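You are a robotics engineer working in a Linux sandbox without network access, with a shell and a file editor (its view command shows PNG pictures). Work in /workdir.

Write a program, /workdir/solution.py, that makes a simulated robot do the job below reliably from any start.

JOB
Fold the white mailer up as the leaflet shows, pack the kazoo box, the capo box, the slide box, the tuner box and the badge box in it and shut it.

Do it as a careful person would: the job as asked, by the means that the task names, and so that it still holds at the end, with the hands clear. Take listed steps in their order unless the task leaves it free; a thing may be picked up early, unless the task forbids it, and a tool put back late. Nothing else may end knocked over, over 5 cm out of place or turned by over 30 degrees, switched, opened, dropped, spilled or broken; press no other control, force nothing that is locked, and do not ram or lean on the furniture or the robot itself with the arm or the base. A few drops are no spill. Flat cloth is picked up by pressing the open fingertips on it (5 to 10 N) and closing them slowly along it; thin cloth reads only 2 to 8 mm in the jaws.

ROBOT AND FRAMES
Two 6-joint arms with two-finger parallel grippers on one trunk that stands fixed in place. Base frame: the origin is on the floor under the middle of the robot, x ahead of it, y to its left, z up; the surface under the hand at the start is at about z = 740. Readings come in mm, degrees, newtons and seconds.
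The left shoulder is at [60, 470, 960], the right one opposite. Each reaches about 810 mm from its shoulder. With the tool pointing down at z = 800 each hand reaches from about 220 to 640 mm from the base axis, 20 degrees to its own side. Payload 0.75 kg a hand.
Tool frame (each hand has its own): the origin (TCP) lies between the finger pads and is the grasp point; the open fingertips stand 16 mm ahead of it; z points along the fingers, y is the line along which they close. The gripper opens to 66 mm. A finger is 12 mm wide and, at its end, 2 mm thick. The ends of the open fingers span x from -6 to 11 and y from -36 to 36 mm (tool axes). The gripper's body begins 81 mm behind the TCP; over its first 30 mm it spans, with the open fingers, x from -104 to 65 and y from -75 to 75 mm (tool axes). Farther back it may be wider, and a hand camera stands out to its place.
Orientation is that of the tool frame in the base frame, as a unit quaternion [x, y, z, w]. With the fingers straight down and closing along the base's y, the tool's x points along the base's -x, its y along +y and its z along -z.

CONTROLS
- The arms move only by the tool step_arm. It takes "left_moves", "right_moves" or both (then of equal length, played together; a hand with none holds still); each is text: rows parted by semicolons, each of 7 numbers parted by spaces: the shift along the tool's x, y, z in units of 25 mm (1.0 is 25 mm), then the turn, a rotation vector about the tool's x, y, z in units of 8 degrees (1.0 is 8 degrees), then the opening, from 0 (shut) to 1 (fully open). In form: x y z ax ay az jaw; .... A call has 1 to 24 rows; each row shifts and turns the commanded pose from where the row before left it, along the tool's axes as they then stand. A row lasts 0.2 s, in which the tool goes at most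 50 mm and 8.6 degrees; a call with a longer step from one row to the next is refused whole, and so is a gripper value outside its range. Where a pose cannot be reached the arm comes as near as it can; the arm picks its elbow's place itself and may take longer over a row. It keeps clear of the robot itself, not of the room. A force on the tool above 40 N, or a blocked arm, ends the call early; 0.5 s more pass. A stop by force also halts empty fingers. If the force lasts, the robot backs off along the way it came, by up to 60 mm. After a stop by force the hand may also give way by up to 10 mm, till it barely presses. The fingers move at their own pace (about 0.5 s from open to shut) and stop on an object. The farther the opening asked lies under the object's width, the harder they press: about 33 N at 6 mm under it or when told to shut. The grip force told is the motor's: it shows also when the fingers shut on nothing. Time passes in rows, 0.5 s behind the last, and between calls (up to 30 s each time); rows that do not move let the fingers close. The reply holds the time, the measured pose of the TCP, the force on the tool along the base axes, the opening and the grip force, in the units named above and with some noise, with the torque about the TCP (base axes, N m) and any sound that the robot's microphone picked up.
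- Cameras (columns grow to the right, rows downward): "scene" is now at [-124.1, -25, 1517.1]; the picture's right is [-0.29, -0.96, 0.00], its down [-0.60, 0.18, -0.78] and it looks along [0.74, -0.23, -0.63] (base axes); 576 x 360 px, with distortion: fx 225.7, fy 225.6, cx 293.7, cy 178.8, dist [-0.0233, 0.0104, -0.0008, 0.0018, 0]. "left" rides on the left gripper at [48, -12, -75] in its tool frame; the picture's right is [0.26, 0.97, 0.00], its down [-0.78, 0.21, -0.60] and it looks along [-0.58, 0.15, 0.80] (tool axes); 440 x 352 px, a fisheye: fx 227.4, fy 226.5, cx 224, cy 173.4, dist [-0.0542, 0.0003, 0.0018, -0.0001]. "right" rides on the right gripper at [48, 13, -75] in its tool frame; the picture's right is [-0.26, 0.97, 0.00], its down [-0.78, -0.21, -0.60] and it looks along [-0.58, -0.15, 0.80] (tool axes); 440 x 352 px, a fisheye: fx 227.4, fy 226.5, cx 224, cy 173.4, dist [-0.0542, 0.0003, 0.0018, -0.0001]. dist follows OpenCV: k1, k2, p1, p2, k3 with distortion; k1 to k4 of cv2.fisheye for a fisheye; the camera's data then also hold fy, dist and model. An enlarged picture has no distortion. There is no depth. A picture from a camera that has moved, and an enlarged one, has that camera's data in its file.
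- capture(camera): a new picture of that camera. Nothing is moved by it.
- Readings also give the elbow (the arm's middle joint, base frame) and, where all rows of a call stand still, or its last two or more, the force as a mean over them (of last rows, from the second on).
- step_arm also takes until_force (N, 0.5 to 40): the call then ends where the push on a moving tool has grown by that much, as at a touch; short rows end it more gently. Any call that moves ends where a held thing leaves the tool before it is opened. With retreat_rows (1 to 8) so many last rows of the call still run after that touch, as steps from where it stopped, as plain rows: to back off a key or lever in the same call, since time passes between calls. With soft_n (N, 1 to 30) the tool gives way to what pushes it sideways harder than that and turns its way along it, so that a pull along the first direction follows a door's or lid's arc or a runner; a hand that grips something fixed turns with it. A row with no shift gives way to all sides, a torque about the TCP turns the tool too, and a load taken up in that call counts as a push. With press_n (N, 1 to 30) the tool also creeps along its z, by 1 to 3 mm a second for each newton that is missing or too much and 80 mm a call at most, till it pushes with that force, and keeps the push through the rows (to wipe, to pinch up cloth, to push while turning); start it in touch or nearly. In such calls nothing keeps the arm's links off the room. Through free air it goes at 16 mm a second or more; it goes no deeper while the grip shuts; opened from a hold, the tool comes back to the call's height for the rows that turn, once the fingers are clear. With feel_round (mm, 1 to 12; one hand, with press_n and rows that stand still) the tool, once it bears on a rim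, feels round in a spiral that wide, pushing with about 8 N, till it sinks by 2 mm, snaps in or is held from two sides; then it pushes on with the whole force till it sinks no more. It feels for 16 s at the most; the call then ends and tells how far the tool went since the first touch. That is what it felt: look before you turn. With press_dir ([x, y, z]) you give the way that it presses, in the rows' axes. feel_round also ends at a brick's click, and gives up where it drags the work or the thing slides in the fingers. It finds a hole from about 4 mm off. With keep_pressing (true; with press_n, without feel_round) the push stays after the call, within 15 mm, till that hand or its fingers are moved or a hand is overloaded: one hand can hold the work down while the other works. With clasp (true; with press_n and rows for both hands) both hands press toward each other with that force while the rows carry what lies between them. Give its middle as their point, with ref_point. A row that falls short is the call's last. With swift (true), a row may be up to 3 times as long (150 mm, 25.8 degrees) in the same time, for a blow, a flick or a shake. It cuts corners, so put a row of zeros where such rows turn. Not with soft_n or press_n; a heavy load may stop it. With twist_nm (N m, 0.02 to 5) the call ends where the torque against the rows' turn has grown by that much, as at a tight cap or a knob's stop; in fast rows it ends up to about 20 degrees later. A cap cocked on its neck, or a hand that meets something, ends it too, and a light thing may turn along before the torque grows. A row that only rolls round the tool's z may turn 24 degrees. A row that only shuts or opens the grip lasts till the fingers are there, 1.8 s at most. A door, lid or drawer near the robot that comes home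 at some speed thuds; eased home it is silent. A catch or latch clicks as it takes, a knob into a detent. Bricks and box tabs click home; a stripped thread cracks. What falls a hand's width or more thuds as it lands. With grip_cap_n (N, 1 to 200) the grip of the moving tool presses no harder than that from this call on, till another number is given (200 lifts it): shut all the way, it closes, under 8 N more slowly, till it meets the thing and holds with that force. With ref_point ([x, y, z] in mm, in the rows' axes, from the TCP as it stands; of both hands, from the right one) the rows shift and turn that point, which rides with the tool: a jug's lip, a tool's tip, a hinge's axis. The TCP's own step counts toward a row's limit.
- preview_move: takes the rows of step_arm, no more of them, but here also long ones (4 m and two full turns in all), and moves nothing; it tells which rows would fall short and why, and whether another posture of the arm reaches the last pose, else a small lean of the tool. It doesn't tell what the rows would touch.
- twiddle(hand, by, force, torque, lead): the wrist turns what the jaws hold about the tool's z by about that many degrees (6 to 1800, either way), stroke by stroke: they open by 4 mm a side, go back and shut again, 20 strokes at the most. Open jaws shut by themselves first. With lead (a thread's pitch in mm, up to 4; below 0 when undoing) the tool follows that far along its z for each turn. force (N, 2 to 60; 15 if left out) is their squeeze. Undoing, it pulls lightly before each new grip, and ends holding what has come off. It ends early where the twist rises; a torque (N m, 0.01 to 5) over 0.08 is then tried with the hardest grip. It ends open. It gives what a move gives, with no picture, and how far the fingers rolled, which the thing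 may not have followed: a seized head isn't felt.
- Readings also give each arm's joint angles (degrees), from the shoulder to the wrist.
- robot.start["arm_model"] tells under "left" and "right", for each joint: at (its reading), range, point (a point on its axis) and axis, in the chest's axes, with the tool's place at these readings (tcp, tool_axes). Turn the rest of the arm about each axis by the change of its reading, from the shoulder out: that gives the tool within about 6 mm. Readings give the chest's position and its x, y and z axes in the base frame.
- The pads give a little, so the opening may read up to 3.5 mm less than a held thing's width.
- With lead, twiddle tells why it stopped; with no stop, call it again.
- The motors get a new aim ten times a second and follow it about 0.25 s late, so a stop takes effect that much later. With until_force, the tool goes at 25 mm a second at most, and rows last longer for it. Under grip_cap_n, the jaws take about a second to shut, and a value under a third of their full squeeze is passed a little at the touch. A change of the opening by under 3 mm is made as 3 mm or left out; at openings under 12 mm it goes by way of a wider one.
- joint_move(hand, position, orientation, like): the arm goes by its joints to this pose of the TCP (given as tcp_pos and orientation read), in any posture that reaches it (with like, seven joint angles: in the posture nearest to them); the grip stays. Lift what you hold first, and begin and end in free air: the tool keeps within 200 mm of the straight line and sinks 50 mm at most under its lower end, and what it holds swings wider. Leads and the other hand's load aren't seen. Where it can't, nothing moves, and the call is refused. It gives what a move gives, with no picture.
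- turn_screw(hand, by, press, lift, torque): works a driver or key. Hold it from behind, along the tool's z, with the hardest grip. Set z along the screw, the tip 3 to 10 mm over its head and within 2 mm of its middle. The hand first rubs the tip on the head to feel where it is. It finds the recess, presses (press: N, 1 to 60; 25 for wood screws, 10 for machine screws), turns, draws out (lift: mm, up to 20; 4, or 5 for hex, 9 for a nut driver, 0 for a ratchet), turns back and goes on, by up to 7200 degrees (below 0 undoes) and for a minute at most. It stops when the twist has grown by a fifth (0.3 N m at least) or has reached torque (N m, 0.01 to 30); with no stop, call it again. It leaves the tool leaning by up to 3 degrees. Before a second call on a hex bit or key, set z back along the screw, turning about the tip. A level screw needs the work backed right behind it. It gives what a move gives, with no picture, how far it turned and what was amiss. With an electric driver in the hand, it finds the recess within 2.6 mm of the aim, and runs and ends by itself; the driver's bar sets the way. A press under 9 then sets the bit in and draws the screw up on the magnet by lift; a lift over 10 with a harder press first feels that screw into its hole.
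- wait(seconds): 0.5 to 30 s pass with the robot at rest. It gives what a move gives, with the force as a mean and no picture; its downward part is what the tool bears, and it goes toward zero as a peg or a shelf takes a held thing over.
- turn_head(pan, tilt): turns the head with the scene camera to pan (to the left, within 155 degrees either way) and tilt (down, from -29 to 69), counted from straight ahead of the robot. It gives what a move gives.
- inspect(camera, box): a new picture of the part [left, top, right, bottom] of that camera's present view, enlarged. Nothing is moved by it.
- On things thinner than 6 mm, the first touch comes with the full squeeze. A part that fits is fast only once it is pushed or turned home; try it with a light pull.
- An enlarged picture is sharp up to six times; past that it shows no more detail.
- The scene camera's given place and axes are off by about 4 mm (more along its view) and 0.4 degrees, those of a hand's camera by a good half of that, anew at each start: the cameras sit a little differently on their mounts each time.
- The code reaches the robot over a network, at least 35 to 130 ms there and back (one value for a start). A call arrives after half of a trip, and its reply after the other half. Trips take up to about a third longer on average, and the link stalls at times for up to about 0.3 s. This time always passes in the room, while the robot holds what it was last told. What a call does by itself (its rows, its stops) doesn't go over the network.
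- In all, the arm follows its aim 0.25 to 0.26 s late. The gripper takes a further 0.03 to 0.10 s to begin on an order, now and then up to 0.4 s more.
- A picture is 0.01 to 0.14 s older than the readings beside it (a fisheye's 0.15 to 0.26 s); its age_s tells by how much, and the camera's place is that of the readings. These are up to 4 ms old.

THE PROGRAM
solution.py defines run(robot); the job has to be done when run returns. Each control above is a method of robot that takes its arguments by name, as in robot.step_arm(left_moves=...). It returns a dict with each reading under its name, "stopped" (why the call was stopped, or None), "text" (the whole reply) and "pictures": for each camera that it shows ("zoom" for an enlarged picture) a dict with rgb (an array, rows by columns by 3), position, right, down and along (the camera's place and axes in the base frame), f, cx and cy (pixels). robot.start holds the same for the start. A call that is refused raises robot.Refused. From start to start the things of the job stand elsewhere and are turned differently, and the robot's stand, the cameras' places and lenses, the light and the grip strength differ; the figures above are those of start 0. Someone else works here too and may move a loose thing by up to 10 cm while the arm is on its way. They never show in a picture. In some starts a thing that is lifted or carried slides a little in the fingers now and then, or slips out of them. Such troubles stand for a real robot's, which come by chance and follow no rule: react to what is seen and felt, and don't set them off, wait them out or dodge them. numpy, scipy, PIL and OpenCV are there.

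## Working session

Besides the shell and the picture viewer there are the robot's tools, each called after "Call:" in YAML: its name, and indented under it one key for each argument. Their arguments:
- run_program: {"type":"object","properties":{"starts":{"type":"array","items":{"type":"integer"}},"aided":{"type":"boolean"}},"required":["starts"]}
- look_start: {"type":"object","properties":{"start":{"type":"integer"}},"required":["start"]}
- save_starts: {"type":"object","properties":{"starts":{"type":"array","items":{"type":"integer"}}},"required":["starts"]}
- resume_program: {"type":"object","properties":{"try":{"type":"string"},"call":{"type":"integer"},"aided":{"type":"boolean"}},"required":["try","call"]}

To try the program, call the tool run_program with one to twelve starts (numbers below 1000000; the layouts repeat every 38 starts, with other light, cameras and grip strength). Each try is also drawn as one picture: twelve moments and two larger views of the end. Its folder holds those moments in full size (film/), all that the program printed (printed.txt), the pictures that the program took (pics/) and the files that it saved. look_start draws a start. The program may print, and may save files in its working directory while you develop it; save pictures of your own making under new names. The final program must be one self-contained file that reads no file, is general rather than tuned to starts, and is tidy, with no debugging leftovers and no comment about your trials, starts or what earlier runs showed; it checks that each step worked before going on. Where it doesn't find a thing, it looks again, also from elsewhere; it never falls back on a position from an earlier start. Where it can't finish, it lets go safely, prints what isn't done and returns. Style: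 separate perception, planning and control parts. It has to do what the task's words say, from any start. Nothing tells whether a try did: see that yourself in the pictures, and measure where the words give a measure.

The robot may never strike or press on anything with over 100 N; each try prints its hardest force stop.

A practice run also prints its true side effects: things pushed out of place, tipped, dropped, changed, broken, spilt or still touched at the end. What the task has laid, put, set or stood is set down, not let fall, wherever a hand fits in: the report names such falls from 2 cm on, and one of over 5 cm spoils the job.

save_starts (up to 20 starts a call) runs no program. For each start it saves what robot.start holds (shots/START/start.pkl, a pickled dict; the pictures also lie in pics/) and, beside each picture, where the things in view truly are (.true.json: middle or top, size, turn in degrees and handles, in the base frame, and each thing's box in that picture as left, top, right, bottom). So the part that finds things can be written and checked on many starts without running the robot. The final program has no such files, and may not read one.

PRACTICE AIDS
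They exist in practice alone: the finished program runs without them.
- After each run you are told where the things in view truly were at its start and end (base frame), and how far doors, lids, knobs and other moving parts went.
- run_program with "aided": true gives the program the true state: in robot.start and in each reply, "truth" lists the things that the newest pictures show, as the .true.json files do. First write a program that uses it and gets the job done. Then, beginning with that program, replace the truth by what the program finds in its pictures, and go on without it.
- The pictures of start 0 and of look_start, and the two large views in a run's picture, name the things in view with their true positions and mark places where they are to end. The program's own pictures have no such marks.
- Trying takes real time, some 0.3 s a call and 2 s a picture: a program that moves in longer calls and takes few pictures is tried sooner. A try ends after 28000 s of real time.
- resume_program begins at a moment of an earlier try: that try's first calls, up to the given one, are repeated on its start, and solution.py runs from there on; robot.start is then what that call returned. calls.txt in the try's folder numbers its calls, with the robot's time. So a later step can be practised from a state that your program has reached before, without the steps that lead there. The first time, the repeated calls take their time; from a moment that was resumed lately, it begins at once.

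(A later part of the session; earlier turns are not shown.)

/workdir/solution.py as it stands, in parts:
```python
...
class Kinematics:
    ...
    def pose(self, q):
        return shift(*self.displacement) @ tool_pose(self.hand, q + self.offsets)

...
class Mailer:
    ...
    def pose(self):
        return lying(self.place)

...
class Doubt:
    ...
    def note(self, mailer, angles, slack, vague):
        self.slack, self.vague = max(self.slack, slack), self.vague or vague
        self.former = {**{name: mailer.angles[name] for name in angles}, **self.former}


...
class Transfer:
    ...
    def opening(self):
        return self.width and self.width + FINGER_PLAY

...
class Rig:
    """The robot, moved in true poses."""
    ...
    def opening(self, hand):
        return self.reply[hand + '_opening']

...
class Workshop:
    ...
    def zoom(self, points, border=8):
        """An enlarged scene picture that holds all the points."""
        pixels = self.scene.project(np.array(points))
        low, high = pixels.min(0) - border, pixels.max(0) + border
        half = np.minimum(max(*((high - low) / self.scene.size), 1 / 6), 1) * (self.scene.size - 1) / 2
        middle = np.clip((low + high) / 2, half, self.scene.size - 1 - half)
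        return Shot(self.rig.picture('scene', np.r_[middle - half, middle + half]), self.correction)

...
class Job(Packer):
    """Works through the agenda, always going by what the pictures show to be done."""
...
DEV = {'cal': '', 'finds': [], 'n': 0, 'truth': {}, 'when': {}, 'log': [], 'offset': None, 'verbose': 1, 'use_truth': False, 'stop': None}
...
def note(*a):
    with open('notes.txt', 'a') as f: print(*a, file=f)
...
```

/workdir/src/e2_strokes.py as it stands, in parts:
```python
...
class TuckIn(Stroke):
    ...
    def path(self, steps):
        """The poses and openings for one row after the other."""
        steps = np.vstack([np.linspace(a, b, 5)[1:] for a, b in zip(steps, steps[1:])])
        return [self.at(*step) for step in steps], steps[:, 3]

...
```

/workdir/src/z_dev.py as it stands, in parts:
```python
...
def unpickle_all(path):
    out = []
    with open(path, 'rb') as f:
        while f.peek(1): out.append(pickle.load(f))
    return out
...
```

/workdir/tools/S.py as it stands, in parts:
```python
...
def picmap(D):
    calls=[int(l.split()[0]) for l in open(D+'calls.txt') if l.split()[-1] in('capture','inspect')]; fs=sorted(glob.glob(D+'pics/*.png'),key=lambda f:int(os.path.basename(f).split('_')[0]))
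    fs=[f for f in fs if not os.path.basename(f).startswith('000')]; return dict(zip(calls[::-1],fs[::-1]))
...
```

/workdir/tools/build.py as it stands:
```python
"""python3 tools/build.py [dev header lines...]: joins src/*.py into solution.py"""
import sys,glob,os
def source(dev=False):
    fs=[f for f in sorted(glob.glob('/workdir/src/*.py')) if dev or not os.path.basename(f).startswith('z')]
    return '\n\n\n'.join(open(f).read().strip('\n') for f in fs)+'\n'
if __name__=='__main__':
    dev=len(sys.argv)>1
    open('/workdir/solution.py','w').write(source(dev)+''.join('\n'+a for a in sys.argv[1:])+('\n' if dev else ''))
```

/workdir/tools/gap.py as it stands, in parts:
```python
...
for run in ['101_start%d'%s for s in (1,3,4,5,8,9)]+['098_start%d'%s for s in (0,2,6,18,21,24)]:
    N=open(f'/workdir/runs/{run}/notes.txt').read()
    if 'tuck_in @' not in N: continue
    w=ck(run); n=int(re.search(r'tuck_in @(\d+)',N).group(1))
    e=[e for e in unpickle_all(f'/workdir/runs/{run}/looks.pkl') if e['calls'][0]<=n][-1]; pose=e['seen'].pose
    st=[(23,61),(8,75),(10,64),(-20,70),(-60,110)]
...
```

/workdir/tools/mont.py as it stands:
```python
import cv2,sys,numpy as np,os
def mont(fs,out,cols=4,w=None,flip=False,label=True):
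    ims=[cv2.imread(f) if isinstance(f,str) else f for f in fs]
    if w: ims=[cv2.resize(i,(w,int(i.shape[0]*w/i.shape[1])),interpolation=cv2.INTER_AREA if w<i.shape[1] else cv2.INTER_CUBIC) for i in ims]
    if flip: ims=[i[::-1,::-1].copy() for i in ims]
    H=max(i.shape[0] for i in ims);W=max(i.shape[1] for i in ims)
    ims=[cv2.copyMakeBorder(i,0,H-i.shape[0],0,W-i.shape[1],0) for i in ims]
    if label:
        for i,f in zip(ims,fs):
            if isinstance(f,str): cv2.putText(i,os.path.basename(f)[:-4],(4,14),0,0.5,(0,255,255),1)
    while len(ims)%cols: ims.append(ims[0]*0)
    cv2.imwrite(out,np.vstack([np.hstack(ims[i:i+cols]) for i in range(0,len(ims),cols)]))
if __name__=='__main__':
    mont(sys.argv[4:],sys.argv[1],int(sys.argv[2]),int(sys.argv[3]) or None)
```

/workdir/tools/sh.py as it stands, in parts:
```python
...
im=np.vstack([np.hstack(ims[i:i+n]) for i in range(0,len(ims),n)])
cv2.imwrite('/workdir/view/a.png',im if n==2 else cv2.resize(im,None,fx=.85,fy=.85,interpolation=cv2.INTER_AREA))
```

View /workdir/runs/103_start14/film.png

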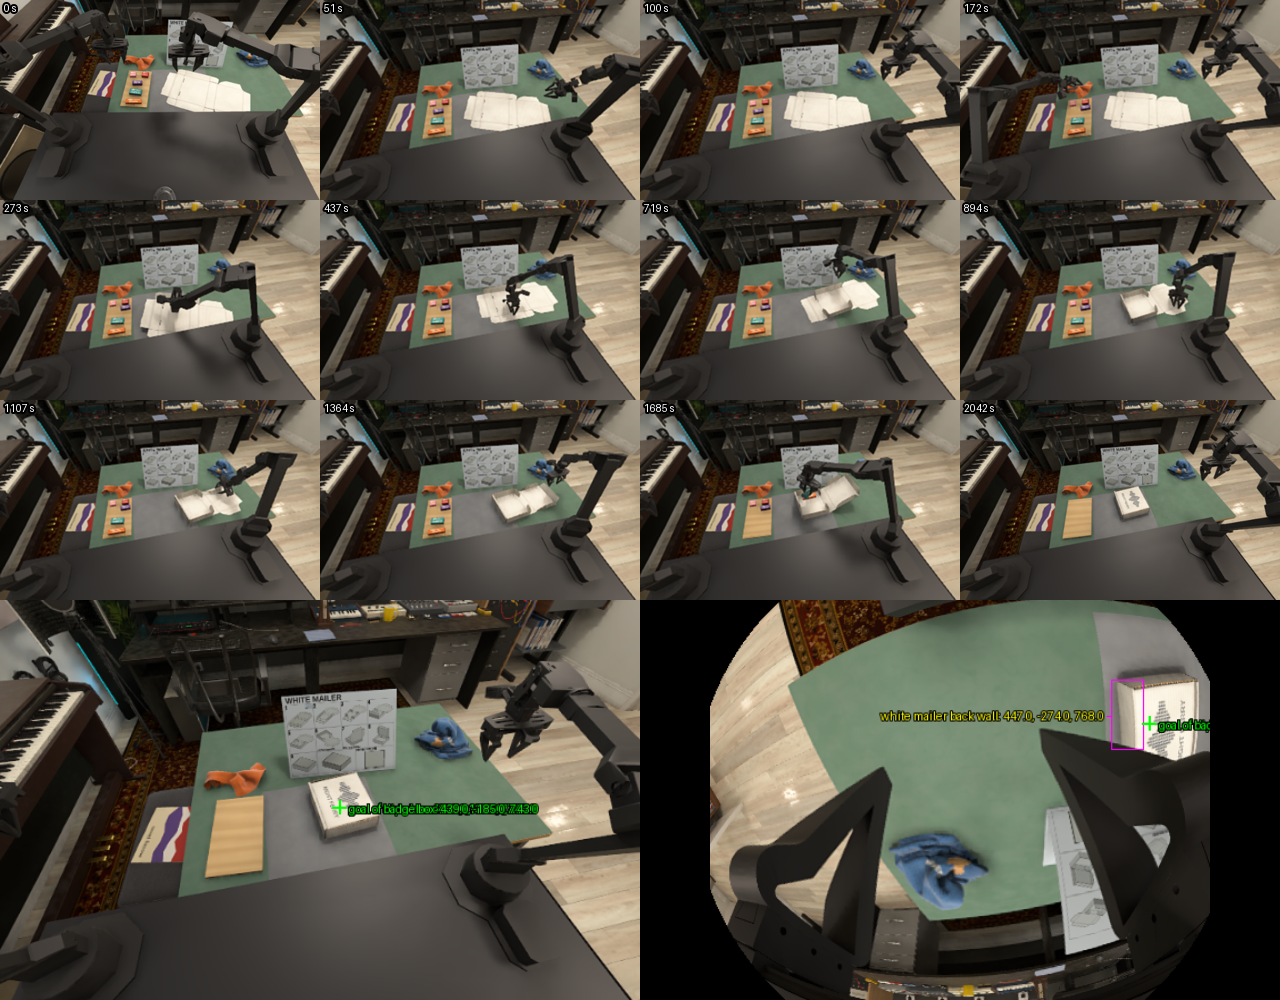

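```bash
cd /workdir/tools; export OMP_NUM_THREADS=1 PYTHONPATH=$PYTHONPATH:.; cat sh.py; cat > fin.py <<'E'
from S import *
ims=[]
for run in sys.argv[1:]:
    D=f'/workdir/runs/{run}/'; L=unpickle_all(D+'looks.pkl'); M=picmap(D); im=cv2.imread(M[L[-1]['calls'][0]]); im=cv2.resize(im,(640,400)); cv2.putText(im,run,(5,20),0,.6,(255,255,0),2); ims.append(im)
while len(ims)%2: ims.append(ims[0]*0)
cv2.imwrite('/workdir/view/a.png',np.vstack([np.hstack(ims[i:i+2]) for i in range(0,len(ims),2)]))
E
python3 fin.py 103_start14 103_start13 103_start10 103_start7
```

```text
"""sh.py RUN call call ...: montage of the pictures taken at (or first after) these calls"""
from S import *
D=glob.glob(f'/workdir/runs/{sys.argv[1]}*')[0]+'/'; m=picmap(D); ims=[]
for c in sys.argv[2:]:
    k=min(k for k in m if k>=int(c)); im=cv2.resize(cv2.imread(m[k]),(576,360)); cv2.putText(im,str(k),(5,20),0,.6,(0,255,255),2); ims.append(im)
n=2 if len(ims)<=4 else 3
while len(ims)%n: ims.append(ims[0]*0)
im=np.vstack([np.hstack(ims[i:i+n]) for i in range(0,len(ims),n)])
cv2.imwrite('/workdir/view/a.png',im if n==2 else cv2.resize(im,None,fx=.85,fy=.85,interpolation=cv2.INTER_AREA))
```

View /workdir/view/a.png

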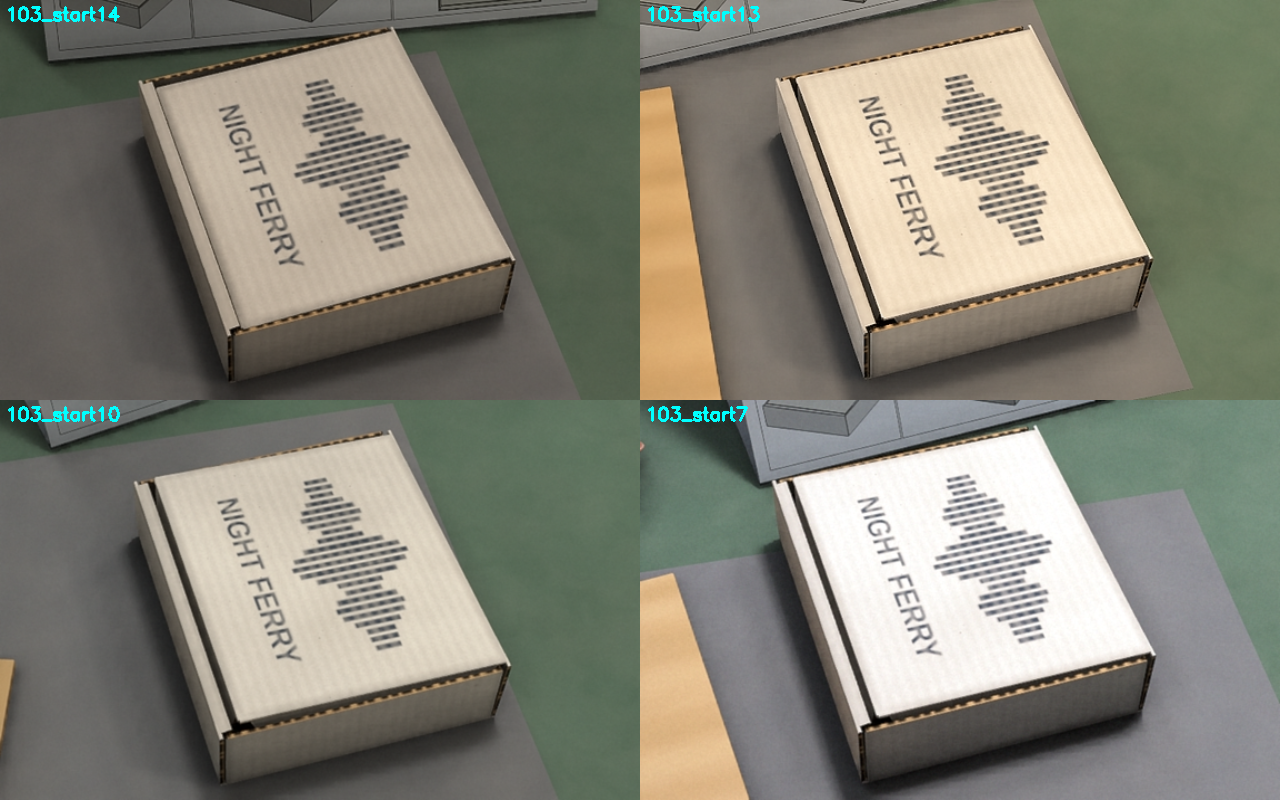

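```bash
cd /workdir/runs; for s in 7 10 12 13 14; do echo "== $s"; grep -B4 -A3 "SETBACK\|STOP" 103_start$s/notes.txt | cut -c1-130 | grep -v "^    L " ; done; for s in 7 10 12 13 14 15; do grep -B8 -A3 "^tuck_in" 103_start$s/notes.txt | cut -c1-130 | grep "^    L\|heard" | tail -3; done
```

```text
== 7
  look 244 (432,-298,190.2) nw=12 
fold near wall @245 t=433
  touch rise -1.4 push 24 reads 34 in 4
  level -2.5
STOP call 264 stopped in row 23 (right hand): the force on the tool passed its limit at 40 N (the readings are from after th
  look 268 (438,-296,190.6) nw=19 
fold near wall @269 t=462
  touch rise -1.6 push 20 reads 27 in 3
--
  look 576 (395,-229,187.9)  
  touch rise -1.1 push 29 reads 26 in 3
  level -1.5
  look 600 (394,-229,187.9)  
SETBACK the near wing stands at -1 degrees only
let_go @601 t=1048
  look 603 (394,-229,187.8)  
move_mailer [ 455. -180.  184.] @604 t=1054
== 10
move_mailer [ 425. -315.  190.] @227 t=397
  look 237 (424,-317,189.5)  
fold near wall @238 t=420
  touch rise -0.8 push 18 reads 20 in 2
STOP call 246 stopped in row 11 (right hand): the force on the tool passed its limit at 45 N (the readings are from after th
  look 250 (427,-317,189.5) nw=84 nfe=-8 nbe=-8 
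fold far wall @251 t=447
  look 254 (427,-317,189.4)  
== 12
move_mailer [ 410. -330.  184.] @203 t=337
  look 211 (410,-328,184.1)  
fold near wall @212 t=355
  touch rise -0.6 push 15 reads 18 in 2
STOP call 222 stopped in row 11 (right hand): the force on the tool passed its limit at 45 N (the readings are from after th
  look 226 (414,-329,183.5) nw=83 nfe=-6 nbe=-6 
fold far wall @227 t=383
  look 230 (414,-329,183.1)  
== 13
move_mailer [ 425. -315.  190.] @190 t=320
  look 202 (427,-316,189.7)  
fold near wall @203 t=344
  touch rise -1.8 push 20 reads 22 in 3
STOP call 214 stopped in row 13 (right hand): the force on the tool passed its limit at 40 N (the readings are from after th
  look 219 (431,-315,189.5) nw=80 nfe=-7 nbe=-7 
fold near wall @220 t=378
  touch rise -2.0 push 20 reads 19 in 3
== 14
  look 143 (367,-205,159.8) fw=24 
  hand 145 far wall 27 -> 24 true 24
fold far wall @145 t=247
  touch rise -0.8 push 20 reads 23 in 3
STOP call 155 stopped in row 2 (right hand): the force on the tool passed its limit at 40 N (the readings are from after the
SETBACK stopped in row 2 (right hand): the force on the tool passed its limit at 40 N (the reading
let_go @156 t=268
  look 163 (309,-184,159.7) fw=38 x5 
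fold far wall @164 t=277
--
  look 477 (400,-229,188.2)  
  touch rise -0.8 push 19 reads 26 in 2
  level -2.0
  look 498 (403,-231,187.9)  
SETBACK the near wing stands at -2 degrees only
let_go @499 t=900
  look 501 (403,-231,187.9)  
move_mailer [ 395. -330.  190.] @502 t=905
--
  touch rise -1.7 push 25 reads 27 in 3
  level -2.5
  look 537 (393,-330,190.5)  
  hand 539 far wing 1 -> 1 true 0
SETBACK the far wing stands at 1 degrees only
let_go @539 t=959
  look 541 (393,-330,190.7)  
fold far wing @542 t=964
--
  box 934 tuner box  [509. 125.  84. 749.] 0.89 err 2.2 [0.1 1.9 0. ]
  box 935 badge box  [515. 213.  90. 749.] 0.83 err 2.1 [-0.1  2.   0. ]
  box 938 capo box right [315.  30.  90. 740.] 0.79 err 2.0 [-1.   1.6  0. ]
  pick capo box right lean 0 to [ 440.9 -220.4  274.8] tray
SETBACK the capo box is not held
let_go @946 t=1652
  look 949 (433,-189,184.9)  
pack_next @950 t=1660
    L 444 91 53 9 92 82 t0 [20. 65.] [-26.  10.]
    L 446 90 60 8 92 82 t0 [21. 64.] [ 5. 13.]
heard 478 click, click
    L 456 91 62 9 92 82 t0 [20. 65.] [-25.  11.]
    L 458 91 62 8 92 82 t0 [20. 65.] [-4. 14.]
heard 491 click, click
    L 461 91 41 15 92 83 t0 [18. 67.] [-24.  13.]
    L 463 91 44 13 92 83 t0 [18. 67.] [-14.  15.]
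heard 484 click, click
    L 438 91 48 11 92 86 t0 [17. 67.] [-27.  14.]
    L 440 91 50 10 92 86 t0 [17. 67.] [-19.  14.]
heard 481 click, click
    L 442 91 42 16 92 83 t0 [15. 68.] [-31.  15.]
    L 444 91 44 13 92 83 t0 [15. 68.] [-17.  14.]
heard 467 click, click
    L 432 91 43 15 92 83 t0 [17. 67.] [-28.  13.]
    L 434 91 46 12 92 83 t0 [18. 66.] [-7. 19.]
heard 475 click, click
```

```bash
cd /workdir/tools; export OMP_NUM_THREADS=1 PYTHONPATH=$PYTHONPATH:.; cat > stat.py <<'E'
import sys,glob,re,collections,math
runs=sorted(r for p in sys.argv[1:] for r in glob.glob(f'/workdir/runs/{p}_start*'))
C=collections.Counter()
for r in runs:
    try: L=open(r+'/notes.txt').read().split('\n')
    except: continue
    pos={}; out=[]
    for i,l in enumerate(L):
        m=re.match(r'  box \d+ (\w+) box (\w*) \[([^\]]*)\]',l)
        if m:
            p=list(map(float,m.group(3).split()))[:2]; n=m.group(1)
            if n in pos and math.dist(p,pos[n])>12: out.append('%s moved %.0f@%s'%(n,math.dist(p,pos[n]),l.split()[1]))
            pos[n]=p
        m=re.match(r'  pick (\w+) box',l)
        if m: pos.pop(m.group(1),None)
        if l.startswith('  level'):
            name=[x for x in L[:i] if x.startswith('fold ')][-1].split(' @')[0]; nxt=' '.join(L[i+1:i+4]); C[name,'fail' if 'SETBACK the' in nxt else 'ok']+=1
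        if l.startswith('SETBACK'): out.append(re.sub(r' degrees only|the |stands at','',l[8:50]))
    print(r.split('/')[-1],'; '.join(out))
print(sorted(C.items()))
E
python3 stat.py 097 098 101 103
```

```text
097_start0 front wall  50
097_start11 stopped in row 2 (right hand): force o; wall top  3
097_start21 stopped in row 2 (right hand): force o; front wall  51; stopped in row 1 (right hand): force o; front wall  51
097_start6 near wall  1; near wall  1; stopped in row 1 (right hand): force o; inner wall has slipped away; inner wall has slipped away; front wall  70; left arm cannot follow path; left arm cannot follow path; front wall  72; left arm cannot follow path; left arm cannot follow path
098_start0 stopped in row 3 (right hand): force o; front wall  61; stopped in row 5 (left hand): force on; stopped in row 5 (left hand): force on; stopped in row 5 (left hand): force on; stopped in row 6 (left hand): force on; stopped in row 6 (left hand): force on; front wall  52; mailer is not to be seen; stopped in row 6 (left hand): force on; stopped in row 6 (left hand): force on; near back ear  55 degrees onl; near back ear  54 degrees onl; stopped in row 6 (left hand): force on; stopped in row 6 (left hand): force on; stopped in row 6 (left hand): force on; stopped in row 6 (left hand): force on; front wall  55; mailer is not to be seen
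098_start18 stopped in row 12 (left hand): force o; lid  81
098_start2 stopped in row 2 (right hand): force o; out of reach; front wall  57; stopped in row 4 (left hand): force on; stopped in row 4 (left hand): force on; stopped in row 6 (left hand): force on; stopped in row 6 (left hand): force on; stopped in row 6 (left hand): force on; stopped in row 6 (left hand): force on
098_start21 kazoo moved 13@799; lid  80; lid  81; stopped in row 4 (right hand): force o
098_start24 fingers did not get down beside ca
098_start6 near wall  2; stopped in row 2 (right hand): force o; lid  80; stopped in row 1 (right hand): force o; stopped in row 1 (right hand): force o
101_start1 out of reach; out of reach; flap  0
101_start3 front wall  49; front wall  66; front wall  70; front wall  70; front wall  68; front wall  70; front wall  71; front wall  70
101_start4 near wall  78; far wing  -1; kazoo moved 48@1069
101_start5 
101_start8 kazoo box is not held
101_start9 far wall  83; near wing  -1; far wing  1
103_start10 
103_start12 
103_start13 
103_start14 stopped in row 2 (right hand): force o; near wing  -2; far wing  1; capo box is not held
103_start15 capo moved 21@833
103_start7 near wing  -1
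[(('fold far wall', 'ok'), 24), (('fold far wing', 'fail'), 3), (('fold far wing', 'ok'), 15), (('fold flap', 'fail'), 1), (('fold flap', 'ok'), 16), (('fold near wall', 'fail'), 2), (('fold near wall', 'ok'), 32), (('fold near wing', 'fail'), 3), (('fold near wing', 'ok'), 16), (('fold wall top', 'fail'), 1), (('fold wall top', 'ok'), 11)]
```

```bash
cd /workdir/runs; grep -n "kazoo" 101_start4/notes.txt | cut -c1-120 | tail -7; sed -n '/^pack_next/,$p' 101_start4/notes.txt | tail -32 | cut -c1-120 | head -24;  grep -n "capo\|pick" 103_start15/notes.txt | cut -c1-120 | head -12; grep -n "kazoo" 103_start10/notes.txt | cut -c1-130; grep -A8 "SETBACK the capo" 103_start14/notes.txt | cut -c1-120; awk '$1>=937 && $1<=947' 103_start14/calls.txt
```

```text
170:  box 829 kazoo box right [519.  69.  44. 749.] 0.71 err 7.3 [-7.1  0.8  0. ]
171:  pick kazoo box right lean 45 to [340.  50.  90.] relay
173:  box 844 kazoo box  [343.  57.  89. 740.] 0.90 err 1.3 [-1.1 -0.1  0. ]
178:  box 851 kazoo box right [340.  60.  89. 740.] 0.86 err 5.6 [-4.7  2.6  0. ]
179:  pick kazoo box right lean 12 to [ 546.3 -156.2   94.8] tray
182:  box 871 kazoo box  [ 549. -159.   95.  743.] 0.90 err 1.7 [-1.1 -0.6  0. ]
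242:  box 1069 kazoo box  [ 502. -167.   95.  743.] 0.89 err 0.7 [-0.2 -0.3  0. ]
  pick tuner box left lean 0 to [315.  75.  30.] relay
pack_next @1001 t=1688
  box 1003 tuner box  [316.  77.  29. 740.] 0.79 err 1.2 [-0.8 -0.1  0. ]
  box 1004 badge box  [344. 207. 135. 749.] 0.85 err 2.4 [-2.3 -0.2  0. ]
  box 1008 tuner box right [316.  77.  30. 740.] 0.83 err 1.4 [-1.3 -0.4  0. ]
  pick tuner box right lean 12 to [ 374.6 -136.4  184.1] tray
  look 1018 (439,-163,184.0)  
  look 1027 (439,-163,183.9)  
  box 1029 tuner box  [ 373. -134.    4.  743.] 0.60 err 2.2 [-2.1 -0.4  0. ]
pack_next @1029 t=1745
  box 1030 badge box  [344. 207. 135. 749.] 0.85 err 2.4 [-2.3 -0.2  0. ]
  box 1032 badge box left [344. 206. 136. 749.] 0.75 err 3.4 [-2.6 -1.3  0. ]
  pick badge box left lean 0 to [340.   0. 120.] relay
pack_next @1045 t=1772
  box 1047 badge box  [339.   1.  30. 740.] 0.88 err 1.4 [-1.3 -0.5  0. ]
  box 1049 badge box right [335.   2.  30. 740.] 0.84 err 5.8 [-5.6  1.2  0. ]
  pick badge box right lean 0 to [ 440.1 -125.7  274.1] tray
  look 1057 (439,-163,184.1)  
  look 1067 (439,-163,183.9)  
  box 1069 kazoo box  [ 502. -167.   95.  743.] 0.89 err 0.7 [-0.2 -0.3  0. ]
  box 1070 capo box  [ 447. -198.   94.  743.] 0.85 err 0.8 [-0.  -0.7  0. ]
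  box 1071 slide box  [ 380. -208.   94.  743.] 0.76 err 1.2 [-0.6 -0.8  0. ]
  box 1072 tuner box  [ 374. -134.    4.  743.] 0.60 err 1.3 [-1.1 -0.4  0. ]
  box 1073 badge box  [ 440. -130.   93.  743.] 0.70 err 1.4 [-0.9 -0.6  0. ]
152:  box 809 capo box  [489. 113.  92. 749.] 0.88 err 1.1 [0.7 0.4 0. ]
157:  pick kazoo box left lean 35 to [490. -25. 180.] relay
160:  box 833 capo box  [509. 118. 107. 749.] 0.91 err 1.5 [1.2 0.3 0. ]
165:  pick kazoo box right lean 12 to [ 517.4 -186.7   95.7] tray
170:  box 862 capo box  [509. 118. 107. 749.] 0.91 err 1.5 [1.2 0.3 0. ]
174:  box 868 capo box left [509. 115. 107. 749.] 0.80 err 2.9 [ 0.7 -2.6  0. ]
175:  pick capo box left lean 12 to [340. -25. 180.] relay
177:  box 886 capo box  [340. -25.   0. 740.] 0.85 err 1.8 [1.  1.4 0. ]
181:  box 892 capo box right [337. -23.   0. 740.] 0.83 err 4.0 [-2.1  3.3  0. ]
182:  pick capo box right lean 0 to [ 459.8 -218.9  275.7] tray
185:  box 911 capo box  [ 461. -222.   95.  743.] 0.87 err 0.3 [-0.1  0.2  0. ]
191:  pick slide box left lean 12 to [315. -50. 120.] relay
154:  box 808 kazoo box  [408. 283. 349. 749.] 0.89 err 3.1 [-3.  -0.3  0. ]
159:  box 814 kazoo box left [408. 279. 169. 749.] 0.71 err 5.9 [-3.1 -4.6  0. ]
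160:  pick kazoo box left lean 12 to [415. -25.   0.] relay
162:  box 829 kazoo box  [388. -22.   2. 740.] 0.86 err 2.1 [-1.3  0.8  0. ] tilt 90
167:  box 836 kazoo box right [390. -21.   2. 740.] 0.85 err 2.3 [0.5 1.5 0. ] tilt 90
168:  pick kazoo box right lean 12 to [ 486.2 -198.9   94.6] tray
171:  box 858 kazoo box  [ 489. -200.   95.  743.] 0.80 err 1.3 [1.  0.1 0. ] tilt 90
220:  box 1007 kazoo box  [ 489. -199.   95.  743.] 0.83 err 2.1 [1.  0.6 0. ] tilt 90
SETBACK the capo box is not held
let_go @946 t=1652
  look 949 (433,-189,184.9)  
pack_next @950 t=1660
  box 951 capo box  [311.  30.  89. 740.] 0.85 err 2.0 [-0.1  1.7  0. ]
  box 952 slide box  [456. 127.  90. 749.] 0.91 err 1.5 [0.1 1.4 0. ]
  box 953 tuner box  [509. 125.  84. 749.] 0.88 err 2.2 [0.1 1.9 0. ]
  box 954 badge box  [515. 213.  90. 749.] 0.83 err 2.1 [-0.1  2.   0. ]
  box 957 capo box right [311.  30.  89. 740.] 0.78 err 2.4 [-0.4  1.9  0. ]
937 1638.8 s step_arm
938 1638.9 s capture
939 1640.5 s step_arm
940 1641.3 s step_arm
941 1642.1 s step_arm
942 1644.0 s step_arm
943 1646.8 s step_arm
944 1650.3 s step_arm
945 1651.1 s joint_move
946 1652.0 s step_arm
947 1657.5 s step_arm
```

```bash
cd /workdir; grep -n "pack_next" runs/103_start10/notes.txt | head -2; awk '$1>=813 && $1<=829' runs/103_start10/calls.txt | tr '\n' ';'; cat >> src/zz_exp.py <<'E'
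def watch_box():
    f = Job.carry_box
    def g(w, box, t):
        call = Rig.call
        def c(rig, name, **kw):
            r = call(rig, name, **kw)
            if name == 'step_arm':
                Rig.call = call; w.zoom([rig.pose(t.hand)[:3, 3]], 0); Rig.call = c; b = DEV['truth'][box.item.name]
                note('   ', DEV['n'], np.round(rig.pose(t.hand)[:3, 3]), 'd %.1f g %.0f' % (rig.opening(t.hand), r[t.hand + '_finger_force']), b['centre'], b['yaw'], b['tilt'], b['foot_top_z'], DEV['when'][box.item.name] == DEV['n'], r['stopped'])
            return r
        Rig.call = c
        try: return f(w, box, t)
        finally: Rig.call = call
    Job.carry_box = g
E
python3 tools/build.py "resumed('103_start10',$(grep -m1 pack_next runs/103_start10/notes.txt | sed 's/.*@\([0-9]*\).*/\1/'))" "only(1)" "watch_box()"; tail -3 solution.py
```

```text
153:pack_next @807 t=1400
161:pack_next @827 t=1431
813 1408.1 s step_arm;814 1408.2 s capture;815 1410.5 s step_arm;816 1411.3 s step_arm;817 1412.1 s step_arm;818 1413.8 s step_arm;819 1416.6 s step_arm;820 1418.6 s step_arm;821 1422.6 s step_arm;822 1424.4 s step_arm;823 1425.2 s step_arm;824 1426.0 s step_arm;825 1427.8 s step_arm;826 1429.2 s step_arm;827 1431.4 s step_arm;828 1436.8 s step_arm;829 1436.9 s inspect;resumed('103_start10',807)
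only(1)
watch_box()
```

Call:
resume_program:
  try: "103_start10"
  call: 807
  aided: true

```text
start 10: the program ran to its end; ended at 1437 s after 34 calls; force stops 1, the hardest at 45 N; side effects: none; picture: runs/104_start10/film.png
truly, at the start (base frame, mm): white mailer middle [410.0, -231.0, 741.0], turned -160.0 degrees; kazoo box middle [421.0, 288.0, 760.0], turned -11.0 degrees; white mailer inside top [410.0, -233.0, 743.0], turned -160.0 degrees; capo box middle [402.0, 217.0, 759.0], turned -18.0 degrees; slide box middle [384.0, 147.0, 761.0], turned -9.0 degrees; tuner box middle [322.0, 83.0, 760.0], turned -17.0 degrees; badge box middle [408.0, 61.0, 758.0], turned -10.0 degrees; order board middle [391.0, 174.0, 744.0], turned -14.0 degrees; white mailer front wall middle [369.0, -120.0, 741.0], turned to -0.0 degrees (shut 90.0, open 0.0); white mailer wall top middle [359.0, -92.0, 741.0], turned to -0.0 degrees (shut 90.0, open 0.0); white mailer inner wall middle [348.0, -65.0, 741.0], turned to -0.0 degrees (shut 90.0, open 0.0); white mailer right front ear middle [244.0, -167.0, 741.0], turned to -0.0 degrees (shut 90.0, open 0.0); white mailer right side middle [285.0, -278.0, 741.0], turned to 0.0 degrees (shut 90.0, open 0.0); white mailer left front ear middle [494.0, -75.0, 741.0], turned to -0.0 degrees (shut 90.0, open 0.0); white mailer left side middle [535.0, -185.0, 741.0], turned to 0.0 degrees (shut 90.0, open 0.0); white mailer back wall middle [451.0, -342.0, 741.0], turned to -0.0 degrees (shut 90.0, open 0.0)
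truly, at the end (base frame, mm): white mailer middle [427.0, -195.0, 741.0], turned -176.0 degrees; kazoo box middle [401.0, -19.0, 754.0], turned 0.0 degrees; white mailer inside top [427.0, -197.0, 743.0], turned -176.0 degrees; capo box middle [402.0, 217.0, 759.0], turned -18.0 degrees; slide box middle [384.0, 147.0, 761.0], turned -9.0 degrees; tuner box middle [322.0, 83.0, 760.0], turned -17.0 degrees; badge box middle [408.0, 61.0, 758.0], turned -10.0 degrees; white mailer lid flap middle [449.0, -479.0, 874.0], turned to 70.4 degrees (shut 90.0, open 0.0); white mailer right lid wing middle [343.0, -408.0, 830.0], turned to 96.2 degrees (shut 90.0, open 0.0); white mailer lid middle [444.0, -407.0, 810.0], turned to -0.7 degrees (shut 90.0, open 0.0); white mailer left lid wing middle [545.0, -392.0, 830.0], turned to 89.7 degrees (shut 90.0, open 0.0); white mailer right back ear middle [356.0, -290.0, 769.0], turned to 87.7 degrees (shut 90.0, open 0.0); white mailer back wall middle [436.0, -309.0, 755.0], turned to 30.0 degrees (shut 90.0, open 0.0); white mailer right side middle [320.0, -203.0, 768.0], turned to 88.8 degrees (shut 90.0, open 0.0); white mailer left back ear middle [511.0, -277.0, 769.0], turned to 88.7 degrees (shut 90.0, open 0.0)
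truly, parts that move: white mailer front wall turns from 90 (shut) to 0 (open) degrees: -0 at the start, -0 to 90.6 on the way, 89.5 at the end; white mailer wall top turns from 90 (shut) to 0 (open) degrees: -0 at the start, -0.1 to 96.8 on the way, 80.3 at the end; white mailer inner wall turns from 90 (shut) to 0 (open) degrees: -0 at the start, -0 to 109.3 on the way, 98.8 at the end; white mailer right front ear turns from 90 (shut) to 0 (open) degrees: -0 at the start, -25.2 to 130 on the way, 89.6 at the end; white mailer right side turns from 90 (shut) to 0 (open) degrees: 0 at the start, 0 to 146.8 on the way, 88.8 at the end; white mailer left front ear turns from 90 (shut) to 0 (open) degrees: -0 at the start, -22.8 to 126.7 on the way, 89.6 at the end; white mailer left side turns from 90 (shut) to 0 (open) degrees: 0 at the start, 0 to 146.3 on the way, 88.7 at the end; white mailer back wall turns from 90 (shut) to 0 (open) degrees: -0 at the start, -0.8 to 30 on the way, 30 at the end
Stopping: too many attempts. Not done: packing, lid.
```

```bash
cd /workdir; cut -c1-170 runs/104_start10/notes.txt; cd tools; export OMP_NUM_THREADS=1 PYTHONPATH=$PYTHONPATH:.; python3 - <<'E'
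from S import *
fs=sorted(glob.glob('/workdir/runs/104_start10/pics/*.png'),key=lambda f:int(os.path.basename(f).split('_')[0]))[-12:]
ims=[cv2.resize(cv2.imread(f),(400,250)) for f in fs]
cv2.imwrite('/workdir/view/a.png',np.vstack([np.hstack(ims[i:i+3]) for i in range(0,12,3)]))
E
```

```text
resumed 103_start10 807
pack_next @807 t=1400
  box 808 kazoo box  [408. 283. 349. 749.] 0.89 err 3.1 [-3.  -0.3  0. ]
  box 809 capo box  [390. 213. 162. 749.] 0.88 err 1.9 [-1.7  0.4  0. ]
  box 810 slide box  [373. 142. 351. 749.] 0.87 err 1.1 [-1.   0.3  0. ]
  box 811 tuner box  [311.  79. 163. 749.] 0.84 err 1.4 [-1.   0.9  0. ]
  box 812 badge box  [396.  57.  80. 749.] 0.82 err 2.2 [-2.1  0.7  0. ]
  box 814 kazoo box left [405. 280. 169. 749.] 0.73 err 6.8 [-5.7 -3.2  0. ]
  pick kazoo box left lean 12 to [415. -25.   0.] relay
    816 [405. 281. 795.] d 46.1 g 0 [392.0, 280.0, 760.0] -11.0 0 [749.0, 771.0] True None
    818 [403. 282. 794.] d 46.1 g 0 [392.0, 280.0, 760.0] -11.0 0 [749.0, 771.0] True None
    820 [407. 280. 801.] d 46.1 g 0 [392.0, 280.0, 760.0] -11.0 0 [749.0, 771.0] True None
    822 [406. 281. 770.] d 46.1 g 0 [391.0, 276.0, 763.0] -5.0 90 [749.0, 777.0] True None
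    824 [405. 282. 768.] d 20.9 g 17 [393.0, 291.0, 763.0] -10.0 90 [749.0, 777.0] True None
    826 [407. 280. 843.] d 20.9 g 16 [395.0, 289.0, 838.0] -11.0 90 [824.0, 852.0] True None
    828 [414. -24. 826.] d 20.9 g 16 [400.0, -20.0, 820.0] 1.0 91 [806.0, 834.0] True None
    830 [414. -23. 775.] d 20.9 g 16 [400.0, -19.0, 770.0] 1.0 91 [756.0, 784.0] True None
    832 [415. -25. 779.] d 20.9 g 16 [402.0, -22.0, 774.0] 1.0 90 [760.0, 789.0] True None
    834 [415. -24. 780.] d 20.9 g 16 [401.0, -20.0, 775.0] 1.0 90 [761.0, 789.0] True None
    836 [415. -23. 759.] d 20.9 g 16 [401.0, -19.0, 754.0] 0.0 90 [740.0, 768.0] True None
    838 [416. -23. 758.] d 39.1 g 0 [401.0, -19.0, 754.0] 0.0 90 [740.0, 768.0] True None
    840 [416. -25. 840.] d 40.0 g 0 [401.0, -19.0, 754.0] 0.0 90 [740.0, 768.0] True None
let_go @840 t=1432
end 841 cpu 6
```

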